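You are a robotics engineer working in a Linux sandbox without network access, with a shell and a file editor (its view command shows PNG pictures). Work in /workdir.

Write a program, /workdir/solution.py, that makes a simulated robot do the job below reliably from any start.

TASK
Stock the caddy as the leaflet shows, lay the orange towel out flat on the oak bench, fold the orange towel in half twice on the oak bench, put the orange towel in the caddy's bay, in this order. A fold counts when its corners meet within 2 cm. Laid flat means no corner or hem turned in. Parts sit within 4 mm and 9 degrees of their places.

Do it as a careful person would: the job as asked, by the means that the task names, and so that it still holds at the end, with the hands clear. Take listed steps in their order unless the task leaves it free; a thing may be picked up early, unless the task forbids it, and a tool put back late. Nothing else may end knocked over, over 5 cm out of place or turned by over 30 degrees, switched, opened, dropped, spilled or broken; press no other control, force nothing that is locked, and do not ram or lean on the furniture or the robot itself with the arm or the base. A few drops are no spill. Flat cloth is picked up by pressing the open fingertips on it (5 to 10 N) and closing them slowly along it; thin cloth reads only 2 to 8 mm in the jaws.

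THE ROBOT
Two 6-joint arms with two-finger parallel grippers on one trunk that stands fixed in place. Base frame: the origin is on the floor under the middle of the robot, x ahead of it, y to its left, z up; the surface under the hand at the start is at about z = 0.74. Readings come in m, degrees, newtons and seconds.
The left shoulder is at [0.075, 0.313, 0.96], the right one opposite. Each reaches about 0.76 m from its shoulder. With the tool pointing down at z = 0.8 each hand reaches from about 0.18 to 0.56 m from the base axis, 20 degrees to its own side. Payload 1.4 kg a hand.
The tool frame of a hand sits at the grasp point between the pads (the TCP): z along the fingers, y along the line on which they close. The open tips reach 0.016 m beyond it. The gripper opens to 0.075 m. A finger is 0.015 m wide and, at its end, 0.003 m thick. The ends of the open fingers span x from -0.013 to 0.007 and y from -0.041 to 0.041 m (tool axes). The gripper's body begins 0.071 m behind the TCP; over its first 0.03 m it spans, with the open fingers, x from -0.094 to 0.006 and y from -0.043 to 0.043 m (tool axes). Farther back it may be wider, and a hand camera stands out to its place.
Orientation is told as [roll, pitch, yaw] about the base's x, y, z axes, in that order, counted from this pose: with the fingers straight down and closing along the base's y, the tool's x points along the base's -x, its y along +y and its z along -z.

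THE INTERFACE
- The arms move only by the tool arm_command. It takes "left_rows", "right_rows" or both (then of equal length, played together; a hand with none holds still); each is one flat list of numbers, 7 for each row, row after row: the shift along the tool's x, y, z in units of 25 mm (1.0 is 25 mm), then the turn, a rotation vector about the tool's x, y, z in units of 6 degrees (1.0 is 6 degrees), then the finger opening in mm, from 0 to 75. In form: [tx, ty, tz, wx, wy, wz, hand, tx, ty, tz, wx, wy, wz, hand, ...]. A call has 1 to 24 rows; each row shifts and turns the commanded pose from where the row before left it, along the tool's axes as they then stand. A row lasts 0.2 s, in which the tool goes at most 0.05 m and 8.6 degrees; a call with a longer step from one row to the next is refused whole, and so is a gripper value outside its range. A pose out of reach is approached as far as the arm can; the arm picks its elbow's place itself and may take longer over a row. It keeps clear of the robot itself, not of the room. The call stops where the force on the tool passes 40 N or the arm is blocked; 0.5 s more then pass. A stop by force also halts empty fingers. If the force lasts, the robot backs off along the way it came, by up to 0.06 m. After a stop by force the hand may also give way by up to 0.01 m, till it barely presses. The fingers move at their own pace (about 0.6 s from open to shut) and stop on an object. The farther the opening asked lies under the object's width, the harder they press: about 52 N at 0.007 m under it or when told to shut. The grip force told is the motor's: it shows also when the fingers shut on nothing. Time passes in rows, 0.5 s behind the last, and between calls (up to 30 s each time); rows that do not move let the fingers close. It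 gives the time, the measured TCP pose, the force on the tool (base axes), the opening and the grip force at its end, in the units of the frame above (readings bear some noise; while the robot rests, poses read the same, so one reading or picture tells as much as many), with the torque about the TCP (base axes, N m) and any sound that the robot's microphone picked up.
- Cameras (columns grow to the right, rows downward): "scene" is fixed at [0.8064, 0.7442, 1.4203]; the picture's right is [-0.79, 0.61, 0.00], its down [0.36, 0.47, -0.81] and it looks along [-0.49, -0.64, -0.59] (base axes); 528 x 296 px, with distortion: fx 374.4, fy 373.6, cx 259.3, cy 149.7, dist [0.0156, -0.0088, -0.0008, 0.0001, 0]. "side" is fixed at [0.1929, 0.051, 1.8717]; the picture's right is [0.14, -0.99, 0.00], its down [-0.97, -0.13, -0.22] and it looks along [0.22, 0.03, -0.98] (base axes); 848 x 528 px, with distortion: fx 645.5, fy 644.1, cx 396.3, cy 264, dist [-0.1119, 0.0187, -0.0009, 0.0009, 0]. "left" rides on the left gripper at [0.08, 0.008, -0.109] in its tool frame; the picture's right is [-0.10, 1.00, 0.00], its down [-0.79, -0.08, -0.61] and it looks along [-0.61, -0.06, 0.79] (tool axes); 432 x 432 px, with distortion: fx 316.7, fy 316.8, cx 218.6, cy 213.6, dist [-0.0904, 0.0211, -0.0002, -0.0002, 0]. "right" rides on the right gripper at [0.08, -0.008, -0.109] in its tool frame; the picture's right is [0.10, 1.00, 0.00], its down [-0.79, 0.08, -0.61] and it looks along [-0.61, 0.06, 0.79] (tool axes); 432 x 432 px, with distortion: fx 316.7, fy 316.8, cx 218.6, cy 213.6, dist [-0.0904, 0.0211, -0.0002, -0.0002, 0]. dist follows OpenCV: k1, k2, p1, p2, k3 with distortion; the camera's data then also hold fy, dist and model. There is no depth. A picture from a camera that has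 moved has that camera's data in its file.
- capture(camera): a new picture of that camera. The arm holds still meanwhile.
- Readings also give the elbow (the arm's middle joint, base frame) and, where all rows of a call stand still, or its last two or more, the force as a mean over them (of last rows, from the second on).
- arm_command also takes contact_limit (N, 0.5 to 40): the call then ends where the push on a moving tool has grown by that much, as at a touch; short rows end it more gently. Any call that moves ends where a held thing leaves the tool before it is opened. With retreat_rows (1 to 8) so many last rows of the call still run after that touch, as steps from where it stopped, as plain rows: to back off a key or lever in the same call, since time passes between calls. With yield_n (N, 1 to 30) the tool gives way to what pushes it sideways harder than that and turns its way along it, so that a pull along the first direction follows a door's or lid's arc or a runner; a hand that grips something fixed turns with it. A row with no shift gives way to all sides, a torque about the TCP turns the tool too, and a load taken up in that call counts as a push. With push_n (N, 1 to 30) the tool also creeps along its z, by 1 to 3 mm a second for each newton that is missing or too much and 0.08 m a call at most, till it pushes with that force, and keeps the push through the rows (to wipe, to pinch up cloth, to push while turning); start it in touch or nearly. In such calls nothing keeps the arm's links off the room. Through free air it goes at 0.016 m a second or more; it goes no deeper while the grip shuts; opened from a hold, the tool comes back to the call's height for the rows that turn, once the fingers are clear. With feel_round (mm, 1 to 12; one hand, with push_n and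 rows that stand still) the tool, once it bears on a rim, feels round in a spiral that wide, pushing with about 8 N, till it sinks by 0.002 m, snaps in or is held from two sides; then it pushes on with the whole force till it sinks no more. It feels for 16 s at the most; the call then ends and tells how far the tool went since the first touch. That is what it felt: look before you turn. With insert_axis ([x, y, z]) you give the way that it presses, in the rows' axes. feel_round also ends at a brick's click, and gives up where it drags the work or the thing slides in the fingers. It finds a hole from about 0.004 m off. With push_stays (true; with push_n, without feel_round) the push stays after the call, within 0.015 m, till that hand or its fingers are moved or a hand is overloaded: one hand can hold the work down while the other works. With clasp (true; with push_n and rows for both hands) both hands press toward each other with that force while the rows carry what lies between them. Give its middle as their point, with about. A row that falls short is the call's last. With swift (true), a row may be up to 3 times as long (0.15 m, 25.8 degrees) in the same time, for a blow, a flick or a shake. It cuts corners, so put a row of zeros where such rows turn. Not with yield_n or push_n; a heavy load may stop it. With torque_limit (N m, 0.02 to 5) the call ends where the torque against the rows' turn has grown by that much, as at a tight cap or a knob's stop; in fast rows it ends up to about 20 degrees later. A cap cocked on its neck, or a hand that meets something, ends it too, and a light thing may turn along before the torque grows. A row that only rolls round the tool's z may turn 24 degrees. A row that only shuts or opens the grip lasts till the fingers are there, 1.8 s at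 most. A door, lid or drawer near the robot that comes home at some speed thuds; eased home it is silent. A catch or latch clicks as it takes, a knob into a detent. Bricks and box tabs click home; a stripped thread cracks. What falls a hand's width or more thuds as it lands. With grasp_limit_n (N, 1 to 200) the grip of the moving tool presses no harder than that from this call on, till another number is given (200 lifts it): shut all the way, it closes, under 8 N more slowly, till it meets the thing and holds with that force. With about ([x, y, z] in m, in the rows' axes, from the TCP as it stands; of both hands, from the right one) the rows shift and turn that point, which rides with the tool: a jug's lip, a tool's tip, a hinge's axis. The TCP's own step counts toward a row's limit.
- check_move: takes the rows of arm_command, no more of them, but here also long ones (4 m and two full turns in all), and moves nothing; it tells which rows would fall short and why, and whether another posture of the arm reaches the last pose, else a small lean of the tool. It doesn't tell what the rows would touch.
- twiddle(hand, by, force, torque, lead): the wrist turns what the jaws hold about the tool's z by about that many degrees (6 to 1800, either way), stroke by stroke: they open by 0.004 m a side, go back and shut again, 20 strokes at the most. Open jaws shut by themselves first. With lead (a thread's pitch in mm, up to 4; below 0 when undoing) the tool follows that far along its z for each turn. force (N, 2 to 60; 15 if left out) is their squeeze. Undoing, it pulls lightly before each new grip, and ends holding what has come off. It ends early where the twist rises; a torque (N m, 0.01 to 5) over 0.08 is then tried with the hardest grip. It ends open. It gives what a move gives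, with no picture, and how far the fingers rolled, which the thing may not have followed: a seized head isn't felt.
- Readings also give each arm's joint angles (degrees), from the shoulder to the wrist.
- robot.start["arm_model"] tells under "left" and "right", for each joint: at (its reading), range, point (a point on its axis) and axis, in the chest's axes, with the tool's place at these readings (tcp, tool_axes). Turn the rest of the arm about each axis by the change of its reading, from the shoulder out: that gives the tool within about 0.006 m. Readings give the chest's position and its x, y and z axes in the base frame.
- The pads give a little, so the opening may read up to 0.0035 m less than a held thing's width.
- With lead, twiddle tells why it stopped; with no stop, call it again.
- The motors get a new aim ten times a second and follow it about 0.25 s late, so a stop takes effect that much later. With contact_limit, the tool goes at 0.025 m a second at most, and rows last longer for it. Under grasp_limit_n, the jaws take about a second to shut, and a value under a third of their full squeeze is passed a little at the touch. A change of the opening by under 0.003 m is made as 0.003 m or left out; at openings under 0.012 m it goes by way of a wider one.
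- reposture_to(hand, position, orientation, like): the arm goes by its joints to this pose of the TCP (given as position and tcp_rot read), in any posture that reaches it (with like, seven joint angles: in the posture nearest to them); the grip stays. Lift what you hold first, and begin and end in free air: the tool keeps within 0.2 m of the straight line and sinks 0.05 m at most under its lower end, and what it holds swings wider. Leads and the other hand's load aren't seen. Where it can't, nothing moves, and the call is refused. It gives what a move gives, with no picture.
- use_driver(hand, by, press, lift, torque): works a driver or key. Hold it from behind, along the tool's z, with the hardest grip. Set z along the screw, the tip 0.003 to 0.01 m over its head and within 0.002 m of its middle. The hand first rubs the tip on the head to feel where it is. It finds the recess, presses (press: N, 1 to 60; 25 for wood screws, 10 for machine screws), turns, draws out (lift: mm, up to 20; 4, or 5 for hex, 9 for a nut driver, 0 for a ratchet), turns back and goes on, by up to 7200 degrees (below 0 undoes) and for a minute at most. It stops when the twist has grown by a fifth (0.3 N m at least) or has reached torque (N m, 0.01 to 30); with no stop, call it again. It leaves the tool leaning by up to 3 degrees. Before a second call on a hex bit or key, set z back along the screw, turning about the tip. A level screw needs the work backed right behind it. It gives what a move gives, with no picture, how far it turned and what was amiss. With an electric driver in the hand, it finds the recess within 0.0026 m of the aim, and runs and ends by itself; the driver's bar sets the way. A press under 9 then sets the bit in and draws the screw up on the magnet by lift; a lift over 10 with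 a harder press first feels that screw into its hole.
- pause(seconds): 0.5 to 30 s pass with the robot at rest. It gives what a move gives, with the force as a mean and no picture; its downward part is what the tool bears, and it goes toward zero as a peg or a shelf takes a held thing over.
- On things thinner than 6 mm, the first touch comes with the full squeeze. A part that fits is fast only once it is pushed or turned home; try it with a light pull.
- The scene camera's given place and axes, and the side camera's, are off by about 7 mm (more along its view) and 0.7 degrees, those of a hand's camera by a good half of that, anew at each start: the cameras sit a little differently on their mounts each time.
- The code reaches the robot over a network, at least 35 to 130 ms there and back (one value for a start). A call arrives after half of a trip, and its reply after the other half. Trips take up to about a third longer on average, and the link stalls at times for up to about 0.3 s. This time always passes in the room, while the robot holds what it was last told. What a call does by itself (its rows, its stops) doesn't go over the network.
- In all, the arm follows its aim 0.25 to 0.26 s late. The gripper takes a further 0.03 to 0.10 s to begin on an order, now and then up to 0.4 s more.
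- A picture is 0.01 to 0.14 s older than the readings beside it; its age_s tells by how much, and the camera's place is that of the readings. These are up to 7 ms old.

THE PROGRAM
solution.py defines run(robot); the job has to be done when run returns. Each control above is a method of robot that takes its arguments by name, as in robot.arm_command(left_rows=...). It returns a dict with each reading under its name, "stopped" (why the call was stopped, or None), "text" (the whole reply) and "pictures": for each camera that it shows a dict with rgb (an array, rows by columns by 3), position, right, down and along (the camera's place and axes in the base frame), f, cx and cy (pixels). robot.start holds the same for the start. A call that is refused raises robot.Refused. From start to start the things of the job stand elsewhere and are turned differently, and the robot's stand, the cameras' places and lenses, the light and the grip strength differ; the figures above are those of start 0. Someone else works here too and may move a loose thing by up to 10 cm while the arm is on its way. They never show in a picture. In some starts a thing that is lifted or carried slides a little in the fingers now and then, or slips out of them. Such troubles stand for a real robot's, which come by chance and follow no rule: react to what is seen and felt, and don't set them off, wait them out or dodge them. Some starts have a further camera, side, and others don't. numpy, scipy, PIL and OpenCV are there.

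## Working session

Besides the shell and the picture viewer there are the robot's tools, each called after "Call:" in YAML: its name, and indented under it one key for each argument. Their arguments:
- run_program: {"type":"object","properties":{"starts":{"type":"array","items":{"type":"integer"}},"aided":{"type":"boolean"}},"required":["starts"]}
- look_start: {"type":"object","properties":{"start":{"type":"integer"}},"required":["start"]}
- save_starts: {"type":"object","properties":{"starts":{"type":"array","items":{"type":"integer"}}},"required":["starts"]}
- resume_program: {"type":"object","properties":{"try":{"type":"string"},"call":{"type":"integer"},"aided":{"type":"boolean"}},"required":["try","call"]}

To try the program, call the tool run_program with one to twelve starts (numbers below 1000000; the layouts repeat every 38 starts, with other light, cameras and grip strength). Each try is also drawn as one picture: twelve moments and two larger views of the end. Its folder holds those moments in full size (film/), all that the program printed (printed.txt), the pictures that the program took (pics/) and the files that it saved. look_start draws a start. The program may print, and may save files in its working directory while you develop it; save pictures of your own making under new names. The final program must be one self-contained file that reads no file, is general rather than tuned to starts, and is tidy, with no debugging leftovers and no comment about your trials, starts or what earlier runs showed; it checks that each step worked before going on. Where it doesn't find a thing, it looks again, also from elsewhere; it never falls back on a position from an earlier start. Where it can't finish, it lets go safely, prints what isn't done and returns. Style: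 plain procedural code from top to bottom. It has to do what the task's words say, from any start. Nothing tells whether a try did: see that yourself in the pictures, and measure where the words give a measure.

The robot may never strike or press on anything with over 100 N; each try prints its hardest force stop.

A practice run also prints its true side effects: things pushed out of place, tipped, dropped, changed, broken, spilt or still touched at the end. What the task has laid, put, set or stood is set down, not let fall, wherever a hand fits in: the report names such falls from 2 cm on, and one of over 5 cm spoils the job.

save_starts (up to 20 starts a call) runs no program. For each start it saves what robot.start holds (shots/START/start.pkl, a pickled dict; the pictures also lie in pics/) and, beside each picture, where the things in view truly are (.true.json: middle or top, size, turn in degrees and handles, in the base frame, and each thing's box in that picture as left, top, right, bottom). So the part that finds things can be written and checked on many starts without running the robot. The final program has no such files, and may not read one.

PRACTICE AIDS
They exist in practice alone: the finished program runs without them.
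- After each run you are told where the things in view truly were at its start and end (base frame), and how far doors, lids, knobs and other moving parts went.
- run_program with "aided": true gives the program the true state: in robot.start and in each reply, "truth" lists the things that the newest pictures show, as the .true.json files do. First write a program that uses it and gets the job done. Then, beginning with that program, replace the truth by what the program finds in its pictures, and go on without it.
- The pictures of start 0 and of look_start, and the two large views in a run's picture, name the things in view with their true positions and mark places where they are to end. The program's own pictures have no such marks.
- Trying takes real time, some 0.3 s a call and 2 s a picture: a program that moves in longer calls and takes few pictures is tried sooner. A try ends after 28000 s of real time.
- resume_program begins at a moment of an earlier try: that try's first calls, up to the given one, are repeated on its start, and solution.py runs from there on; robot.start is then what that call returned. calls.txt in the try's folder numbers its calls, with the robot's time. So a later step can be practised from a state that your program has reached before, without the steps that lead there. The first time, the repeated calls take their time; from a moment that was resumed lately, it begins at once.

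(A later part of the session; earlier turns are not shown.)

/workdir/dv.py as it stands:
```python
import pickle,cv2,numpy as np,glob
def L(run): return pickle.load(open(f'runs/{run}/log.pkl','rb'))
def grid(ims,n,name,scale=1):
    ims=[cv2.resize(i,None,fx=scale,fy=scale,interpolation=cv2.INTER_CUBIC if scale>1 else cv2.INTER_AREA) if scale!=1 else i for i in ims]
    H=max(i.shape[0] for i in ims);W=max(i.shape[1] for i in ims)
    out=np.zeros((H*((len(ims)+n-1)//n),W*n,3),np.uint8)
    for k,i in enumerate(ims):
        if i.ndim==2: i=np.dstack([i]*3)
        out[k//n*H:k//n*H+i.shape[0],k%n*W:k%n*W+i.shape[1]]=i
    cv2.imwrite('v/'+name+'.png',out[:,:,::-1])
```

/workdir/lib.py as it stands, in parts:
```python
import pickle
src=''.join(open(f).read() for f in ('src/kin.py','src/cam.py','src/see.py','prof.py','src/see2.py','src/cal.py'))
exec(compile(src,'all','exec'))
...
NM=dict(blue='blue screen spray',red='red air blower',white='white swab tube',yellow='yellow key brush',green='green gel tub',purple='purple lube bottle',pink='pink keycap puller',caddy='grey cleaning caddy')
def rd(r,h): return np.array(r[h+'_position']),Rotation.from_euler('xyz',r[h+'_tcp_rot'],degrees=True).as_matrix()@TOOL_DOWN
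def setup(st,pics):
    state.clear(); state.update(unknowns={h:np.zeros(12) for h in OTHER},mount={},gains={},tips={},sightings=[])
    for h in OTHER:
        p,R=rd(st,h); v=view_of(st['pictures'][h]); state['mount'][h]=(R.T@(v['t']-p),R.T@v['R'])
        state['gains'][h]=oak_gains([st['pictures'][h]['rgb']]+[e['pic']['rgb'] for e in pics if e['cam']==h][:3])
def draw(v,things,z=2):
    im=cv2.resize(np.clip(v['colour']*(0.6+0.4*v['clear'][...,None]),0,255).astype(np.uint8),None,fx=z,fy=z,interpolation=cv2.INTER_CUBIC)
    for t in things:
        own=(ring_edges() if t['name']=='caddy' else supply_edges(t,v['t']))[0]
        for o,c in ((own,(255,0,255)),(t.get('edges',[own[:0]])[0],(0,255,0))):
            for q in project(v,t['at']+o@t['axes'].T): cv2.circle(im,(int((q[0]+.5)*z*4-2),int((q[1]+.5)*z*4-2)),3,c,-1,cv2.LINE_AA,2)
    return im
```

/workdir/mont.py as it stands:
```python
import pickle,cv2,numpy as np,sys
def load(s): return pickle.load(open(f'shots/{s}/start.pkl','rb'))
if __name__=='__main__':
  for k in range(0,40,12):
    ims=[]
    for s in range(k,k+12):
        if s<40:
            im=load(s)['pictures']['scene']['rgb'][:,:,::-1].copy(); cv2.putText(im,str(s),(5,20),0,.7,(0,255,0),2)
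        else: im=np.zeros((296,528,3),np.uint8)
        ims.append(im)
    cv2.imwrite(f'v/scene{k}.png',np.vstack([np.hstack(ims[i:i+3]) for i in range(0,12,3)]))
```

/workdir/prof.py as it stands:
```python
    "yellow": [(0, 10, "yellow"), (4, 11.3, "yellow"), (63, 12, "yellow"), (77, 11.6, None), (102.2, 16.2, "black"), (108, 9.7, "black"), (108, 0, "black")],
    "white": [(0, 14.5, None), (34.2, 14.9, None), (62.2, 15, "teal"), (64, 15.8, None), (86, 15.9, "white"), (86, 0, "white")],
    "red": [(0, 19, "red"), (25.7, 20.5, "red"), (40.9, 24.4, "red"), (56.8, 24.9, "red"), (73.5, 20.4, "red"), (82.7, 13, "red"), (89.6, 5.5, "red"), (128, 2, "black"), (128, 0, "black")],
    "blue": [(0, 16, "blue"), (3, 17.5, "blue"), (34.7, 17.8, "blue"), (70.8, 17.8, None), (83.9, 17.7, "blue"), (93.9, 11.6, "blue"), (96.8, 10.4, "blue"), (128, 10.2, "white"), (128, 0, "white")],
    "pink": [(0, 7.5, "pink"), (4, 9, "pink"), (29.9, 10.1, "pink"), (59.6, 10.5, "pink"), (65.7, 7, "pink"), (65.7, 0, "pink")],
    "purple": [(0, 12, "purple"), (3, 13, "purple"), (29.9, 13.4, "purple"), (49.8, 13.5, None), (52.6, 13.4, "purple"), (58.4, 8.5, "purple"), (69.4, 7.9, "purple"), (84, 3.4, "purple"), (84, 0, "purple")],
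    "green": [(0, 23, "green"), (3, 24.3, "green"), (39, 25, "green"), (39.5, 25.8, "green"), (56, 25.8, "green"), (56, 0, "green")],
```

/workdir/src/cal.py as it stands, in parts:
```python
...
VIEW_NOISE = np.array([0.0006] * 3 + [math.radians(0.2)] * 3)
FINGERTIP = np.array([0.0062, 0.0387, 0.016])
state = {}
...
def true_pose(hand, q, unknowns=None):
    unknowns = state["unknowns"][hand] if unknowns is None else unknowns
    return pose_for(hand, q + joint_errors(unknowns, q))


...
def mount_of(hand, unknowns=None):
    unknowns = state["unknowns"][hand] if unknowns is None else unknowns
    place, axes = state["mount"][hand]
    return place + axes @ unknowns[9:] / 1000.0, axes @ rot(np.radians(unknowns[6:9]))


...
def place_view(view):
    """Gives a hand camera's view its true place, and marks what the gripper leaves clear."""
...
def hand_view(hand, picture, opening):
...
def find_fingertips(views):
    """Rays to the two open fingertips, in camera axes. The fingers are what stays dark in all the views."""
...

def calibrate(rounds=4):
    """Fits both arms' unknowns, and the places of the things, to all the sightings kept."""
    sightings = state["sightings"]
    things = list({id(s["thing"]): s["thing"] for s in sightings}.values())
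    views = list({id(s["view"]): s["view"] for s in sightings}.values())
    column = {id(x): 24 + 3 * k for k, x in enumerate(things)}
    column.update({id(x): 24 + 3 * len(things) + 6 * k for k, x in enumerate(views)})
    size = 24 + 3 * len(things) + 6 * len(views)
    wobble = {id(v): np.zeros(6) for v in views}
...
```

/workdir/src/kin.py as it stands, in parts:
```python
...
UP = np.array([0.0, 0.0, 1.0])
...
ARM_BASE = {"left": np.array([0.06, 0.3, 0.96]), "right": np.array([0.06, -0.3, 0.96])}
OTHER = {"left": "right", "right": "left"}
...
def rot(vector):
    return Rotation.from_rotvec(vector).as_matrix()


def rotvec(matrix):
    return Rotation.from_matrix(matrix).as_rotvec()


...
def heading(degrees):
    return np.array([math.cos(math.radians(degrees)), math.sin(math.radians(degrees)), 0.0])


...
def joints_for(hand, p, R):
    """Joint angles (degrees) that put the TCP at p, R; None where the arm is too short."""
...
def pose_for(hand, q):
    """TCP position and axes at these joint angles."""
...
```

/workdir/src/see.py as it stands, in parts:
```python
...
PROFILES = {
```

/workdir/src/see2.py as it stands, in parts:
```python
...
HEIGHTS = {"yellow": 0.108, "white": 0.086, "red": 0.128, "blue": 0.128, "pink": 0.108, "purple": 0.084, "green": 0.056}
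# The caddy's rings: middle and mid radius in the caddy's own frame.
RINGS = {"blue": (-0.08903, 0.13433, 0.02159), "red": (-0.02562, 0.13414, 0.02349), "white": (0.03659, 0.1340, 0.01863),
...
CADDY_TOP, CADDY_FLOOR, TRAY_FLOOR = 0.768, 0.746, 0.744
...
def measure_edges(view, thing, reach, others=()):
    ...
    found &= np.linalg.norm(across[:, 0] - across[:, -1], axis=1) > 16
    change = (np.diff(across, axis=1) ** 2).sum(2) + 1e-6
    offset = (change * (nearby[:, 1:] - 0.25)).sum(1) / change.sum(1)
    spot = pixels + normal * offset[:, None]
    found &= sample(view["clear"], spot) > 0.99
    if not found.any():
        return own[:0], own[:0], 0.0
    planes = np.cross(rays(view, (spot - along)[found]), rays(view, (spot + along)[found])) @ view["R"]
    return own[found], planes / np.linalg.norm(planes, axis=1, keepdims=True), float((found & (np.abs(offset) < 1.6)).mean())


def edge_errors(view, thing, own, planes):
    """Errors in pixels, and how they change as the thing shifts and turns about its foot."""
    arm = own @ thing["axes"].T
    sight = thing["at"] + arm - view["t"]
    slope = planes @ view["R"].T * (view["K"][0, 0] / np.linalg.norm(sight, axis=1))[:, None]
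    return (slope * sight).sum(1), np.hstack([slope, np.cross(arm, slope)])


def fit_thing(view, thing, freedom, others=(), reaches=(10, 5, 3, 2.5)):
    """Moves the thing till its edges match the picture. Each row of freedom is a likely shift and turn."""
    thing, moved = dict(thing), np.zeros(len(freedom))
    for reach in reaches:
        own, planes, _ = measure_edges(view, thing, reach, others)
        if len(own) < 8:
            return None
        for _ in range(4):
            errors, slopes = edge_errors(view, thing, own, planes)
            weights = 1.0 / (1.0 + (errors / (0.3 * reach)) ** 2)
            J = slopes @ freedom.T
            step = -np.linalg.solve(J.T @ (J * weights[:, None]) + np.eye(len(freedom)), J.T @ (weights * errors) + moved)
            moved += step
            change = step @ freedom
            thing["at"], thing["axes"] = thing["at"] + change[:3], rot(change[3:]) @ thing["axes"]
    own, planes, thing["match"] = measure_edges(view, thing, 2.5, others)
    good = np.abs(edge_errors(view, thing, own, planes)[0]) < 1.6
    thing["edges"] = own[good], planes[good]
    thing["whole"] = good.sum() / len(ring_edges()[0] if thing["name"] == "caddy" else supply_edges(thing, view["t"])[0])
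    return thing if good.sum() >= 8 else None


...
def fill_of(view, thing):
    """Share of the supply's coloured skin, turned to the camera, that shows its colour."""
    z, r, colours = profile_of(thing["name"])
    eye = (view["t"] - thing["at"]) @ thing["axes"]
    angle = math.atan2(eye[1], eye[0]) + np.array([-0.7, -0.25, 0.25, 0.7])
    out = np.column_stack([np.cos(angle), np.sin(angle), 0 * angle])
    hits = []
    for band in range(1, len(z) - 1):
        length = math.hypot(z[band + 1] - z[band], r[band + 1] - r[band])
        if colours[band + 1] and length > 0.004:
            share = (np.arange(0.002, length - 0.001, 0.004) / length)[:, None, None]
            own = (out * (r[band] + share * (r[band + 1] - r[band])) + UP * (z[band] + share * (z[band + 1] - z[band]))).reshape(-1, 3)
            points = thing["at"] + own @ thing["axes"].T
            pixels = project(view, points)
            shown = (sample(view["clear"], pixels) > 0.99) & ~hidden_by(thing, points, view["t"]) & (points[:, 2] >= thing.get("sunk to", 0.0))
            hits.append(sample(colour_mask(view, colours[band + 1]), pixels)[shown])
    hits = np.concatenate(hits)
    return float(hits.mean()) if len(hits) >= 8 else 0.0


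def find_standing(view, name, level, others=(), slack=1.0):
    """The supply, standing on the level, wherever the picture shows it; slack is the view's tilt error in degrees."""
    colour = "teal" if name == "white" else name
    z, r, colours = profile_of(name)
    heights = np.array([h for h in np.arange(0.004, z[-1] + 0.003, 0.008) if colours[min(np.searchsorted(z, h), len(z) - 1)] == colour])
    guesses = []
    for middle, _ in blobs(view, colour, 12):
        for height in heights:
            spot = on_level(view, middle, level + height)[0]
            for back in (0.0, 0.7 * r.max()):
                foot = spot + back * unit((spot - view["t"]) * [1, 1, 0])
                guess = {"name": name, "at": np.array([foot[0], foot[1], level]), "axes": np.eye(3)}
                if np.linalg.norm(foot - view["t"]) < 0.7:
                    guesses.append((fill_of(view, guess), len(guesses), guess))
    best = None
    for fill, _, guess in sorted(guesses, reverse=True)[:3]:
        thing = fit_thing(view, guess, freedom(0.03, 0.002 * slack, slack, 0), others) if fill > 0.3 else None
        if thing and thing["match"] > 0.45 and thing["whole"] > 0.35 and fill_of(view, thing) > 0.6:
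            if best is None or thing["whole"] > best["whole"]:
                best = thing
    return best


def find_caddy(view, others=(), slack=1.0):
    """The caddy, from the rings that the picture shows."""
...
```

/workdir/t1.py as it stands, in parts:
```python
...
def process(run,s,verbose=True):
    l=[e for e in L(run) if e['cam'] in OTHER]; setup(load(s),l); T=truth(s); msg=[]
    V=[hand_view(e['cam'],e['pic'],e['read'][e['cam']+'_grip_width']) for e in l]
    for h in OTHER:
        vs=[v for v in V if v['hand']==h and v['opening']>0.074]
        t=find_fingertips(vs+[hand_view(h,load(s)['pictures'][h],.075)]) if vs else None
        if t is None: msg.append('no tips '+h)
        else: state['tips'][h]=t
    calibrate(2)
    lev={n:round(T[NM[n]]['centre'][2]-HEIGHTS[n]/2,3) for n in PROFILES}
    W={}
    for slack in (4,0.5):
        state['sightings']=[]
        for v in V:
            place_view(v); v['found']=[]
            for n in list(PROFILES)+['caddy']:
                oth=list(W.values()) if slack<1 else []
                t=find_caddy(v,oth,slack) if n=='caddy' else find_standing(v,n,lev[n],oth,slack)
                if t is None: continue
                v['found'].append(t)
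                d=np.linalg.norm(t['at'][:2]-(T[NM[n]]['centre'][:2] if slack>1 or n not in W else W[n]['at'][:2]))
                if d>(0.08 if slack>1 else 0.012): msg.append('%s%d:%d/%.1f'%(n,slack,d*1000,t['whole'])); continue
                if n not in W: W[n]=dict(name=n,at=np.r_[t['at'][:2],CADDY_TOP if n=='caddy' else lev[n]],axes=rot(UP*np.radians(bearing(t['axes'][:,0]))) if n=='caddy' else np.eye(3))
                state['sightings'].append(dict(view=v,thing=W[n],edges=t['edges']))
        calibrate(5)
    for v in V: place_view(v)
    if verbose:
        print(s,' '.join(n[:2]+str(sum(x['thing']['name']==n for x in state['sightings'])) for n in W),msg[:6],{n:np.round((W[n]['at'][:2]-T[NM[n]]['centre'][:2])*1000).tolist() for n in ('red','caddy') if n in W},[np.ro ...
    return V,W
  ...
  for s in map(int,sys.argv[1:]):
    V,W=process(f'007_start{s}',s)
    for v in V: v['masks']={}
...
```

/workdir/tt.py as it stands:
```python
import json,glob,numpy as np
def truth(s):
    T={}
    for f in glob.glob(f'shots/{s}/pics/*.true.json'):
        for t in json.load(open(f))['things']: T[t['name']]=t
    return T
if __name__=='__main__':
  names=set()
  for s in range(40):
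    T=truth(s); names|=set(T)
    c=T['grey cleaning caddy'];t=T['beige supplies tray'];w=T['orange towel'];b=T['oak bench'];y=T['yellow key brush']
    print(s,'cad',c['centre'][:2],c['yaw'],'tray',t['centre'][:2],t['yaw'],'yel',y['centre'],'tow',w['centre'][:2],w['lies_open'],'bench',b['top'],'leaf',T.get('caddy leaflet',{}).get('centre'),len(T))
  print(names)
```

```bash
cd /workdir && python - <<'E'
s=open('src/see2.py').read()
s=s.replace('''# The caddy's rings''','''SEE_THROUGH_BELOW = {"blue": 0.036, "purple": 0.031, "green": 0.038}
# The caddy's rings''')
s=s.replace('''    return own[found], planes / np.linalg.norm(planes, axis=1, keepdims=True), float((found & (np.abs(offset) < 1.6)).mean())
''','''    counted = found | (own[:, 2] >= SEE_THROUGH_BELOW.get(thing["name"], -1.0))
    return own[found], planes / np.linalg.norm(planes, axis=1, keepdims=True), float((found & (np.abs(offset) < 1.6))[counted].mean())
''')
s=s.replace('''        if colours[band + 1] and length > 0.004:''','''        if colours[band + 1] and length > 0.004 and z[band + 1] > SEE_THROUGH_BELOW.get(thing["name"], 0.0) + 0.002:''')
s=s.replace('''np.arange(0.004, z[-1] + 0.003, 0.008)''','''np.arange(0.012, z[-1] + 0.003, 0.008)''')
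s=s.replace('thing["whole"] > 0.35','thing["whole"] > (0.25 if name in SEE_THROUGH_BELOW else 0.35)')
open('src/see2.py','w').write(s)
E
cat > t5.py <<'E'
from t1 import *
import lib,sys
src2=open('src/cal.py').read(); src2=src2[src2.index('def calibrate'):].replace('def calibrate','def cal2').replace('        step = -np','''        if pin:
            for t in things:
                c=column[id(t)]+np.arange(2); H[c,c]+=4; g[c]+=4*(t['at'][:2]-pin[NM[t['name']]]['centre'][:2])*1000
        step = -np''').replace('rounds=4','rounds=4,pin=None')+'''
    return {h:round(float(np.mean([(wobble[id(v)]**2).sum() for v in views if v['hand']==h])),1) for h in OTHER}
'''
exec(src2)
usual=np.array([0.0, 35.0, 85.0, 45.0, 90.0, 0.0])
for s in map(int,sys.argv[1:]):
    V,W=process(f'007_start{s}',s,False)
    print(s,'pu',sum(x['thing']['name']=='purple' for x in state['sightings']))
    for pin in (None,truth(s)):
        w=cal2(5,pin)
        for h in OTHER: print('  ',h[0],w[h],np.round(state['unknowns'][h],1).tolist(),np.round((true_pose(h,usual)[0]-pose_for(h,usual)[0])*1000).tolist())
E
(python t5.py 8 2 > /tmp/o1 2>&1 &  python t5.py 9 35 > /tmp/o2 2>&1; wait); cat /tmp/o1 /tmp/o2 | cut -c1-250
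```

```text
8 pu 7
   l 3.3 [1.3, -0.3, -0.2, 7.1, 1.9, 1.1, 0.2, -0.0, 0.2, 1.8, 3.6, 3.5] [-32.0, 16.0, -1.0]
   r 4.1 [1.9, -0.6, -0.4, -0.1, 0.2, -1.2, -0.4, 0.2, -0.2, -0.8, 2.9, -0.5] [0.0, 14.0, 3.0]
   l 47.6 [-1.1, 4.7, -6.7, 8.0, 2.2, 0.6, 1.1, -0.6, 0.3, 3.2, 5.6, 4.6] [-10.0, -1.0, -8.0]
   r 4.7 [0.0, -0.8, -0.3, -0.2, -0.1, -0.5, -0.4, 0.4, -0.2, -1.3, 3.0, -0.5] [-0.0, -0.0, 3.0]
2 pu 7
   l 2.0 [1.4, -0.8, -0.9, -0.1, 1.2, -1.7, -0.2, -0.0, -0.1, -2.2, 1.0, -2.1] [3.0, 13.0, 6.0]
   r 43.2 [1.9, -2.2, 1.5, -6.3, -1.1, -0.7, -0.5, 2.4, 0.6, -8.3, 1.9, -5.4] [18.0, 11.0, 9.0]
   l 2.6 [-0.3, -1.6, 0.1, -0.3, 1.2, -1.6, -0.2, 0.0, -0.1, -2.4, 0.9, -2.1] [-0.0, 0.0, 7.0]
   r 66.2 [0.3, -4.0, 4.1, -4.9, -0.8, -0.7, -2.2, 1.3, 0.2, -5.3, -2.3, -8.1] [1.0, -0.0, 8.0]
9 pu 6
   l 2.6 [-0.9, -0.5, -1.2, -1.9, -2.8, -2.5, -0.2, 0.4, 0.2, 1.8, -5.6, 3.4] [12.0, -17.0, 7.0]
   r 2.8 [-3.2, 0.2, -1.1, 3.5, 2.0, -5.4, -0.1, 0.2, 0.0, -3.0, 0.4, -3.5] [-13.0, -22.0, -1.0]
   l 12.4 [1.2, -2.5, 1.4, -2.0, -2.6, -2.4, -0.8, 0.3, 0.2, 2.0, -7.1, 2.8] [1.0, -0.0, 9.0]
   r 7.3 [-0.5, 0.8, -2.2, 3.0, 2.0, -5.1, 0.8, 0.6, 0.1, -4.1, 2.7, -2.7] [-6.0, -2.0, -0.0]
35 pu 6
   l 2.1 [-1.9, -0.9, -1.0, -2.4, 2.5, -0.1, -0.1, 0.4, -0.2, 1.9, 2.1, -3.1] [13.0, -7.0, 9.0]
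   r 3.9 [-2.7, -0.0, -1.1, 2.1, 1.4, 1.7, -0.4, 0.2, -0.1, 2.1, -2.0, 4.2] [-7.0, -15.0, 1.0]
   l 8.0 [-1.1, -3.3, 2.5, -3.0, 2.6, -0.8, -0.4, 0.4, -0.2, 1.7, 1.4, -3.1] [1.0, -1.0, 10.0]
   r 6.6 [-1.2, 0.2, -1.4, 2.1, 1.3, 1.7, -0.3, 0.3, -0.0, 1.8, -1.8, 4.2] [-6.0, -4.0, 0.0]
```

```bash
cd /workdir && sed -i 's/^    return {h:round(float(np.mean/    state["wob"]=[(v,wobble[id(v)]*VIEW_NOISE) for v in views]\n&/' t5.py && python - <<'E'
s=open('t5.py').read()
s=s[:s.index("    print(s,'pu'")]+'''    w=cal2(5,truth(s)); H='left' if s==8 else 'right'
    for v,o in state['wob']:
        if v['hand']==H: print(np.round(v['joints']).astype(int).tolist(),np.round(o[:3]*1000,1).tolist(),np.round(np.degrees(o[3:]),1).tolist(),[(x['thing']['name'][:2],round(x['error'],1)) for x in state['sightings'] if x['view'] is v])
'''
open('t6.py','w').write(s)
E
(python t6.py 8 > /tmp/o1 2>&1 &  python t6.py 2 > /tmp/o2 2>&1; wait); cat /tmp/o1 /tmp/o2 | cut -c1-200 | tr -d "'"
```

```text
[0, -4, 109, 76, 90, 0] [0.6, -0.8, -0.9] [-0.2, 0.1, -0.1] [(ye, 0.4), (wh, 0.5), (re, 0.5), (bl, 0.4), (pi, 0.5), (pu, 0.4), (gr, 0.5)]
[-4, 24, 73, 72, 91, -4] [1.1, 0.4, 2.1] [0.2, -0.9, 0.1] [(ye, 0.6), (wh, 0.7), (re, 0.6), (bl, 0.5)]
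[1, 14, 92, 74, 90, 72] [1.3, -0.5, 0.6] [-0.6, -0.5, 0.4] [(wh, 0.4), (re, 0.4), (bl, 0.5), (pi, 0.5), (pu, 0.4), (gr, 0.5)]
[-4, 11, 95, 74, 90, -72] [1.0, -0.9, 0.2] [0.1, -0.2, 0.1] [(ye, 0.6), (wh, 0.6), (re, 0.8), (pi, 0.6), (pu, 0.5), (gr, 0.8)]
[-1, 12, 99, 68, 90, 0] [0.3, -0.9, 1.3] [-0.2, -0.4, -0.1] [(ye, 0.5), (wh, 0.6), (re, 0.5), (bl, 0.4), (pi, 0.6), (pu, 0.8), (gr, 0.4)]
[-5, -8, 128, 31, 90, 0] [0.3, 0.9, -3.6] [0.4, 0.8, 0.1] [(ye, 0.5), (wh, 0.9), (re, 1.3), (bl, 0.7), (pi, 0.7)]
[-68, 4, 96, 72, 117, 63] [1.5, 2.3, 0.8] [1.8, -1.1, -0.3] [(pi, 1.2), (pu, 2.8), (gr, 2.6)]
[-20, 7, 97, 76, 90, -19] [0.9, 1.2, -0.4] [0.5, -0.3, 0.2] [(wh, 0.4), (re, 0.4), (bl, 0.5), (pi, 0.5), (pu, 0.6), (gr, 0.7)]
[37, 3, 101, 76, 90, 7] [1.5, -4.0, -0.4] [-1.6, -0.5, -0.4] [(ye, 0.9), (wh, 0.4), (re, 1.2), (bl, 1.1), (pi, 0.8), (pu, 0.9), (gr, 1.0)]
[-4, -3, 108, 76, 90, -4] [0.1, 0.3, 0.4] [0.1, -0.4, 0.3] [(ca, 0.6)]
[0, 24, 74, 73, 90, -1] [-0.5, 0.1, 0.0] [0.0, 0.3, -0.0] [(ca, 0.4)]
[-12, 61, 29, 81, 94, 67] [2.2, 0.5, 3.8] [-0.8, -2.2, 0.5] [(ca, 1.1)]
[-9, 60, 38, 72, 91, -68] [-3.2, -0.0, -2.9] [-0.8, 1.6, 0.1] [(ca, 0.8)]
[-10, 27, 99, 25, 90, -1] [0.7, -0.7, 0.6] [-0.2, -0.2, -0.1] [(ca, 0.4)]
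[-10, 55, 47, 62, 90, 0] [-3.4, -0.5, -2.3] [-0.1, 1.6, -0.0] [(ca, 0.4)]
[63, 19, 78, 73, 64, -68] [-0.5, 1.7, 0.5] [1.4, 0.1, 0.7] [(ye, 1.1), (bl, 0.6), (pu, 1.3)]
[-30, 0, 105, 75, 90, -11] [-0.1, -0.6, 0.0] [-0.3, -0.0, -0.3] [(ca, 0.6)]
```

```bash
cd /workdir && cat > t7.py <<'E'
from lib import *
from tt import truth
for s in (2,9):
    V,W,st=pickle.load(open(f'/tmp/P{s}.pkl','rb')); state.update(st); T=truth(s)[NM['caddy']]
    o=np.r_[T['centre'][:2],CADDY_TOP]; A=rot(UP*np.radians(T['yaw']))
    state['unknowns']={h:np.zeros(12) for h in OTHER}; calibrate(2)
    l=[e for e in L(f'007_start{s}') if e['cam'] in OTHER]
    for v,e in zip(V,l):
        if v['hand']!='right': continue
        place_view(v); c=find_caddy(v,(),10)
        if not c: continue
        D=A@c['axes'].T; t=o+D@(v['t']-c['at']); R=D@v['R']; pl,ax=mount_of('right'); Rt=R@ax.T
        q=joints_for('right',t-Rt@pl,Rt); qr=joints_for('right',*rd(e['read'],'right'))
        print(np.round(v['joints']).astype(int).tolist(),'dq',None if q is None else np.round(q-v['joints'],1).tolist(),'dp',np.round((t-Rt@pl-pose_for('right',v['joints'])[0])*1000).tolist(),np.round(np.degrees(rotvec(Rt@pose_for('right',v['joints'])[1].T)),1).tolist(),len(c['edges'][0]),round(abs(np.array(e['read']['right_joint angles'])[[0,1,3,4,5,6]]-v['joints']).max(),1))
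E
python t7.py
```

```text
[-4, -3, 108, 76, 90, -4] dq [-0.5, -7.2, 5.8, -5.0, 0.7, -2.8] dp [-6.0, -1.0, -1.0] [0.1, -6.4, 2.4] 164 0.2
[0, 24, 74, 73, 90, -1] dq [-0.5, -6.6, 7.7, -6.6, 1.0, -2.4] dp [-5.0, -2.0, 7.0] [0.4, -5.5, 2.1] 305 0.2
[-12, 61, 29, 81, 94, 67] dq [-0.6, -15.5, 23.4, -17.8, 0.7, -2.6] dp [2.0, -4.0, 30.0] [-2.1, -9.8, 2.1] 282 7.0
[-9, 60, 38, 72, 91, -68] dq [-0.6, -11.0, 19.5, -13.3, 0.9, -2.3] dp [-7.0, -2.0, 7.0] [-0.4, -4.9, 1.8] 326 2.3
[-10, 27, 99, 25, 90, -1] dq [-0.6, -5.6, 7.0, -6.5, 1.1, -2.6] dp [-6.0, -2.0, 13.0] [-1.3, -5.0, 2.2] 323 0.6
[-10, 55, 47, 62, 90, 0] dq [-0.6, -9.3, 15.9, -11.9, 1.0, -2.5] dp [-6.0, -3.0, 7.0] [-0.8, -5.3, 2.2] 325 0.2
[-5, -3, 108, 76, 90, -5] dq [0.3, 2.6, -4.3, 5.3, 2.1, -3.9] dp [-3.0, 4.0, 11.0] [2.5, 3.3, 4.1] 292 0.4
[0, 24, 74, 72, 90, 0] dq [-0.7, 3.7, -6.3, 6.4, 2.3, -4.7] dp [-2.0, -2.0, 5.0] [1.7, 3.7, 4.2] 329 0.1
[-2, 55, 44, 78, 85, 70] dq [0.2, 7.9, -15.1, 11.0, 1.9, -3.8] dp [-4.0, 6.0, 3.0] [2.0, 3.9, 4.0] 322 9.0
[-3, 57, 42, 80, 94, -70] dq [-0.8, 10.0, -19.2, 13.0, 2.6, -5.1] dp [2.0, -0.0, -1.0] [2.8, 3.1, 4.3] 314 8.5
[-3, 15, 116, 20, 90, -1] dq [-0.4, 1.9, -2.7, 4.5, 2.2, -4.6] dp [-5.0, 0.0, -4.0] [0.0, 3.6, 4.7] 317 0.7
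[-3, 54, 49, 72, 90, 0] dq [-0.7, 5.9, -11.3, 9.2, 2.3, -4.6] dp [-3.0, -2.0, 3.0] [2.2, 3.5, 4.1] 322 0.2
[-30, 0, 105, 75, 90, -11] dq [0.5, 1.4, -2.5, 4.3, 2.5, -3.8] dp [-2.0, 8.0, 8.0] [3.8, 1.3, 4.2] 212 0.6
```

```bash
cd /workdir && cat > t8.py <<'E'
from t1 import *
import sys
out=[]
for run in sys.argv[2:]:
    s=int(run.split('start')[1]); T=truth(s)
    if run.startswith('007'): V,W,st=pickle.load(open(f'/tmp/P{s}.pkl','rb')); state.update(st)
    else: V,W=process(run,s,False)
    l=[e for e in L(run) if e['cam'] in OTHER]
    lev={n:round(T[NM[n]]['centre'][2]-HEIGHTS[n]/2,3) for n in PROFILES}
    TW={n:dict(name=n,at=np.r_[T[NM[n]]['centre'][:2],lev[n]],axes=np.eye(3)) for n in PROFILES}
    TW['caddy']=dict(name='caddy',at=np.r_[T[NM['caddy']]['centre'][:2],CADDY_TOP],axes=rot(UP*np.radians(T[NM['caddy']]['yaw'])))
    keep=dict(state['unknowns']); state['sightings']=[]; state['unknowns']={h:np.zeros(12) for h in OTHER}; calibrate(2); mt={h:mount_of(h) for h in OTHER}; state['unknowns']=keep
    for v,e in zip(V,l):
        h=v['hand']
        if h not in state['tips']: continue
        F=[t for t in v['found'] if (t['name']=='caddy')==(h=='right')]
        if (h=='left' and len(F)<4) or not F or (h=='right' and len(F[0]['edges'][0])<200): continue
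        f=lambda x:np.concatenate([edge_errors(dict(K=v['K'],t=v['t']+x[:3],R=rot(x[3:])@v['R']),TW[t['name']],*t['edges'])[0] for t in F])
        r=least_squares(f,np.zeros(6),loss='soft_l1',x_scale=.01); x=r.x
        if np.median(abs(r.fun))>0.7: continue
        C=np.linalg.inv(r.jac.T@r.jac)*1.5**2
        t,R=v['t']+x[:3],rot(x[3:])@v['R']; Rt=R@mt[h][1].T; p=t-Rt@mt[h][0]; a=p-t
        M=np.eye(6); M[:3,3:]=-np.array([[0,-a[2],a[1]],[a[2],0,-a[0]],[-a[1],a[0],0]])
        p0,R0=pose_for(h,v['joints']); r=e['read']
        out.append(dict(run=run,h=h,q=v['joints'],qr=np.array(r[h+'_joint angles'])[[0,1,3,4,5,6]],pr=rd(r,h),p0=p0,R0=R0,d=np.r_[p-p0,rotvec(Rt@R0.T)],C=M@C@M.T,cmd=e['cmd'][h]))
pickle.dump(out,open(sys.argv[1],'wb')); print(len(out))
E
(python t8.py /tmp/E1.pkl 007_start{1,2,3,4,6,8,9,12,18,27,35,37} 009_start4 009_start10 004_start0 2>&1 | tail -3 & python t8.py /tmp/E2.pkl 004_start{4,5,10,14,17} 2>&1 | tail -3; wait)
cat > t9.py <<'E'
from lib import *
from scipy.optimize import minimize
D=pickle.load(open('/tmp/E1.pkl','rb'))+pickle.load(open('/tmp/E2.pkl','rb'))
x=np.array([(pose_for(d['h'],d['qr'])[0]-d['pr'][0])*1000 for d in D]); print('FK(read joints)-read tcp',np.round(np.percentile(np.linalg.norm(x,axis=1),[50,90,100]),1))
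U=np.r_[[1000]*3,[57.3]*3]
def feats(d):
    h,q,p,R=d['h'],d['q'],d['p0'],d['R0']; F={}
    J=[]
    for e in np.eye(6):
        p2,R2=pose_for(h,q+.01*e); J.append(np.r_[p2-p,rotvec(R2@R.T)]*100*U)
    z=np.zeros(3); out=heading(q[0]); dr=lambda a:np.sin(np.radians(a))*out+np.cos(np.radians(a))*UP
    for k in range(6): F['j%d'%(k+1)]=[J[k]]
    F['rp']=[J[3]*[0,0,0,1,1,1]];F['r5']=[J[4]*[0,0,0,1,1,1]];F['r6']=[J[5]*[0,0,0,1,1,1]]
    F['bxy']=[np.eye(6)[0],np.eye(6)[1]];F['bz']=[np.eye(6)[2]];F['rad']=[np.r_[out,z]];F['lat']=[np.r_[heading(q[0]+90),z]]
    F['tp']=[np.r_[R[:,k],z] for k in range(3)];F['tr']=[np.r_[z,R[:,k]] for k in range(3)]
    F['br']=[np.r_[np.cross(e,p-ARM_BASE[h])*17.45,e] for e in np.eye(3)[:2]]
    F['len']=[np.r_[dr(q[1]),z],np.r_[dr(q[1]+q[2]-13.76),z]]
    F['gain']=[J[k]*(q[k]-[0,30,80,50,90,0][k])/57 for k in range(6)]
    F['rgain']=[J[k]*[0,0,0,1,1,1]*(q[k]-[0,30,80,50,90,0][k])/57 for k in range(6)]
    s=lambda a:np.sin(np.radians(a)); sp=s(q[1]+q[2]+q[3]); sf=s(q[1]+q[2]-13.76)
    back=np.sign(joints_for(h,*d['cmd'])-joints_for(h,*d['pr'])) if joints_for(h,*d['cmd']) is not None else np.zeros(6)
    fix=[J[1]*s(q[1]),J[1]*sf,J[2]*sf,J[2]*sp,J[3]*sp,J[3],np.eye(6)[2],np.r_[out,z]]+[J[k]*back[k] for k in range(6)]
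    return F,np.array(fix)
G={}
for d in D: d['F'],d['fix']=feats(d); G.setdefault((d['run'],d['h']),[]).append(d)
from scipy.linalg import block_diag
G=[g for g in G.values() if len(g)>=4]; names=list(D[0]['F'])
for i,g in enumerate(G):
    n=len(g); K={k:(lambda A:A@A.T)(np.vstack([np.array(d['F'][k]).T for d in g])) for k in names}
    K['np']=np.diag([1,1,1,0,0,0.]*n);K['nr']=np.diag([0,0,0,1,1,1.]*n)
    G[i]=dict(K=K,y=np.concatenate([d['d']*U for d in g]),X=np.vstack([d['fix'].T for d in g]),C=block_diag(*[d['C']*np.outer(U,U) for d in g]))
def fit(use):
    use=use+['np','nr']
    def f(l):
        Ki=[np.linalg.inv(g['C']+sum(np.exp(2*a)*g['K'][k] for a,k in zip(l,use))) for g in G]
        b=np.linalg.solve(sum(g['X'].T@k@g['X'] for g,k in zip(G,Ki))+.01*np.eye(14),sum(g['X'].T@k@g['y'] for g,k in zip(G,Ki))); f.b=b
        c=0;gr=np.zeros(len(l))
        for g,k in zip(G,Ki):
            a=k@(g['y']-g['X']@b); c+=.5*(a@(g['y']-g['X']@b)-np.linalg.slogdet(k)[1])
            gr+=[np.exp(2*x)*((k*g['K'][u]).sum()-a@g['K'][u]@a) for x,u in zip(l,use)]
        return c,gr
    r=minimize(f,np.zeros(len(use)),jac=True,method='L-BFGS-B',bounds=[(-5,3)]*len(use))
    print(round(r.fun),{k:round(float(np.exp(a)),2) for k,a in zip(use,r.x) if a>-3},np.round(f.b,2).tolist())
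print(len(G),len(D))
fit(names[:6]); fit(names[:9]+['tr']); fit(names)
E
OMP_NUM_THREADS=1 python t9.py
```

```text
47
190
FK(read joints)-read tcp [  5.8 240.3 529.9]
31 237
913 {'j1': 0.68, 'j2': 2.25, 'j3': 2.65, 'j4': 2.86, 'j5': 1.42, 'j6': 2.33, 'np': 2.65, 'nr': 0.11} [0.16, -0.22, 0.18, 1.18, -0.71, 0.44, 4.45, 1.53, -0.11, 0.01, -0.01, -0.02, -0.04, -0.01]
631 {'j1': 0.37, 'j2': 0.37, 'j4': 0.32, 'j5': 0.79, 'j6': 1.98, 'rp': 2.22, 'r5': 1.03, 'r6': 1.55, 'tr': 0.34, 'np': 2.22, 'nr': 0.07} [0.23, -0.33, 0.33, 1.38, -0.81, 0.24, 4.83, 0.7, -0.1, 0.01, 0.01, -0.01, -0.02, -0.01]
366 {'j1': 0.36, 'j2': 0.1, 'j4': 2.36, 'j5': 2.04, 'j6': 2.55, 'r5': 1.92, 'bxy': 8.47, 'rad': 1.07, 'tp': 2.02, 'tr': 0.37, 'br': 0.26, 'len': 1.54, 'gain': 0.11, 'np': 0.84} [0.33, -0.22, 0.37, 0.58, 0.19, 0.37, 3.15, -0.58, -0.1, 0.0, 0.01, -0.01, -0.01, -0.01]
```

```bash
cd /workdir && python - <<'E'
s=open('t9.py').read()
s=s.replace("    F['bxy']=","""    for tag,q0 in (('c',np.array([0,25,80,75,90,0.])),('d',np.array([-25 if h=='left' else 25,25,80,75,90,0.])),('e',np.array([0,25,90,35,90,0.]))):
        for k in (3,4,5): F[tag+str(k+1)]=[J[k]-np.r_[pose_for(h,q0+.01*np.eye(6)[k])[0]-pose_for(h,q0)[0],z]*1e5]
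    F['bxy']=""")
s=s[:s.index('fit(names[:6])')]+'''
fit(names)
base=['j1','j2','bxy','bz','rad','lat','tp','tr','br','len','gain','rp','r5','r6']
for t in 'cde': fit(base+[t+'4',t+'5',t+'6'])
'''
open('t9.py','w').write(s)
E
OMP_NUM_THREADS=1 python t9.py | tail -n +3
```

```text
248 {'j1': 0.15, 'j6': 0.72, 'r5': 2.09, 'r6': 1.27, 'c4': 2.41, 'c5': 1.54, 'c6': 1.46, 'd4': 0.48, 'e5': 1.44, 'e6': 1.47, 'tp': 1.99, 'tr': 0.37, 'br': 0.22, 'len': 1.07, 'gain': 0.11, 'np': 0.86, 'nr': 0.05} [0.33, -0.21, 0.39, 0.57, 0.21, -0.39, 4.02, -0.78, -0.1, 0.0, 0.01, -0.01, -0.01, -0.01]
249 {'j1': 0.12, 'tp': 1.98, 'tr': 0.36, 'br': 0.22, 'len': 1.05, 'gain': 0.11, 'r5': 2.09, 'r6': 1.63, 'c4': 2.56, 'c5': 2.1, 'c6': 2.14, 'np': 0.86, 'nr': 0.05} [0.33, -0.21, 0.4, 0.58, 0.21, -0.39, 4.05, -0.77, -0.1, 0.0, 0.01, -0.01, -0.01, -0.01]
306 {'j1': 0.32, 'bxy': 3.31, 'rad': 1.61, 'tp': 1.95, 'tr': 0.37, 'br': 0.22, 'len': 1.42, 'gain': 0.11, 'r5': 1.91, 'r6': 1.11, 'd4': 2.5, 'd5': 2.01, 'd6': 2.24, 'np': 0.83} [0.34, -0.23, 0.38, 0.57, 0.21, -0.17, 3.74, -0.62, -0.1, 0.0, 0.01, -0.01, -0.01, -0.01]
288 {'j1': 0.13, 'bz': 4.85, 'tp': 2.22, 'tr': 0.37, 'br': 0.26, 'len': 1.08, 'gain': 0.11, 'r5': 2.07, 'r6': 1.66, 'e4': 2.54, 'e5': 2.09, 'e6': 2.15, 'np': 0.86} [0.32, -0.15, 0.33, 0.6, 0.16, -0.41, 2.18, -0.99, -0.1, 0.0, 0.01, -0.01, -0.01, -0.01]
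```

```bash
cd /workdir && python - <<'E'
s=open('t9.py').read()
s=s.replace("fix=[J[1]*s(q[1]),J[1]*sf,J[2]*sf,J[2]*sp,J[3]*sp,J[3],np.eye(6)[2],np.r_[out,z]]+[J[k]*back[k] for k in range(6)]","fix=[J[1]*s(q[1]),J[2]*sf,J[2]*sp,J[3]*sp,J[3],np.eye(6)[2],np.eye(6)[0],np.r_[R[:,0],z],np.r_[R[:,2],z],J[0]*back[0],J[4]*back[4],J[5]*back[5],J[1]*sf,J[4]*np.cos(np.radians(q[4]))]")
s=s[:s.index('fit(names)')]+'''
fit(['j1','j2','j3','bz','tp','tr','br','len','gain','r5','r6','c4','c5','c6'])
fit(['j1','j2','j3','bz','tp','tr','br','len','r5','r6','c4','c5','c6'])
fit(['j1','j2','j3','bz','tp','tr','len','r5','r6','c4','c5','c6'])
'''
open('t9.py','w').write(s)
E
OMP_NUM_THREADS=1 python t9.py | tail -n +3
```

```text
210 {'j1': 0.12, 'tp': 1.46, 'tr': 0.38, 'br': 0.14, 'len': 0.81, 'gain': 0.11, 'r5': 2.02, 'r6': 1.59, 'c4': 2.46, 'c5': 2.02, 'c6': 2.22, 'np': 0.87, 'nr': 0.06} [0.34, 0.47, 0.21, 0.34, 0.41, -0.61, 3.41, 1.08, -5.19, -0.1, 0.0, -0.01, -0.37, 0.15]
229 {'j1': 0.1, 'j3': 0.05, 'tp': 1.48, 'tr': 0.38, 'br': 0.13, 'len': 0.8, 'r5': 2.17, 'r6': 1.56, 'c4': 2.46, 'c5': 2.16, 'c6': 2.2, 'np': 0.89, 'nr': 0.08} [0.28, 0.53, 0.23, 0.33, 0.33, -0.19, 3.36, 1.09, -5.1, -0.1, 0.0, -0.01, -0.35, 0.18]
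232 {'j1': 0.11, 'j2': 0.07, 'j3': 0.09, 'tp': 1.46, 'tr': 0.38, 'len': 0.71, 'r5': 2.17, 'r6': 1.52, 'c4': 2.47, 'c5': 2.17, 'c6': 2.2, 'np': 0.9, 'nr': 0.08} [0.29, 0.55, 0.16, 0.38, 0.34, -0.47, 3.49, 1.09, -5.33, -0.1, 0.0, -0.01, -0.41, 0.14]
```

```bash
cd /workdir && cat > t10.py <<'E'
from lib import *
import glob
X=[]
for run in sorted(glob.glob('runs/00[479]_*')):
    run=run[5:]; s=int(run.split('start')[1]); l=[e for e in L(run) if e['cam'] in OTHER]; setup(load(s),l)
    for h in OTHER:
        vs=[hand_view(h,e['pic'],.075) for e in l if e['cam']==h and e['read'][h+'_grip_width']>.074][:7]+[hand_view(h,load(s)['pictures'][h],.075)]
        t=find_fingertips(vs)
        if t is None: print('none',run,h); continue
        pl,ax=state['mount'][h]; r=t@ax.T
        X.append((s,h,r,pl))
X=list({x[:2]:x for x in X}.values())
for y in (.0387,.0395,.040):
    P=[]
    for s,h,r,pl in X:
        # both rays scaled so that tips are 2y apart along tool y at equal tool z
        k=2*y/(r[1,1]/r[1,2]-r[0,1]/r[0,2]); a,b=pl+r[0]*k/r[0,2],pl+r[1]*k/r[1,2]; P.append(np.r_[(a+b)/2,a[0]-b[0]]*1000)
    P=np.array(P); print(y,len(P),P.mean(0).round(1),P.std(0).round(1))
print(P[:,3].round(1))
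E
python t10.py
```

```text
none 004_start10 left
none 004_start4 right
none 009_start10 right
none 009_start4 right
0.0387 34 [ 7.8 -0.1 13.1  0.2] [3.4 2.5 4.9 0.6]
0.0395 34 [ 6.3 -0.1 15.6  0.2] [3.5 2.6 5.  0.6]
0.04 34 [ 5.3 -0.1 17.2  0.2] [3.5 2.6 5.1 0.6]
[ 0.3  0.9  1.1  0.3  1.   0.   0.9 -0.7  1.   2.  -0.4  0.3 -0.5 -0.1
  0.5  0.3  0.1 -0.4  0.1 -0.2  0.2 -0.7  0.3  0.4  0.5  0.1 -0.  -1.
  0.2 -0.4  0.4 -0.3  0.2 -0.1]
```

```bash
cd /workdir && sed -i 's/FINGERTIP = np.array(\[0.0062, 0.0387, 0.016\])/FINGERTIP = np.array([0.0063, 0.0397, 0.016])/' src/cal.py && (python t8.py /tmp/E1.pkl 007_start{1,2,3,4,6,8,9,12,18,27,35,37} 009_start4 009_start10 004_start0 2>&1 | tail -3 & python t8.py /tmp/E2.pkl 004_start{4,5,10,14,17} 2>&1 | tail -3; wait); python - <<'E'
s=open('t9.py').read()
a=s.index("fix=[J[1]"); b=s.index("\n",a)
s=s[:a]+"fix=[J[1]*s(q[1]),J[2]*sf,J[3]*sp,J[3],np.eye(6)[2],np.eye(6)[0],np.r_[R[:,0],z],np.r_[R[:,2],z],J[0]*back[0],J[1]*sf]"+s[b:]
s=s.replace('np.eye(14)','np.eye(10)')
s=s[:s.index("fit(['j1'")]+'''
fit(['j1','j2','j3','bz','tp','tr','br','len','r5','r6','c4','c5','c6'])
'''
open('t9.py','w').write(s)
E
OMP_NUM_THREADS=1 python t9.py | tail -n +3
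```

```text
50
190
231 {'j1': 0.1, 'j3': 0.09, 'tp': 1.51, 'tr': 0.38, 'br': 0.12, 'len': 0.77, 'r5': 2.23, 'r6': 1.61, 'c4': 2.47, 'c5': 2.21, 'c6': 2.16, 'np': 0.88, 'nr': 0.08} [0.29, 0.5, 0.55, 0.4, -1.29, 3.52, -0.84, -2.65, -0.1, -0.4]
```

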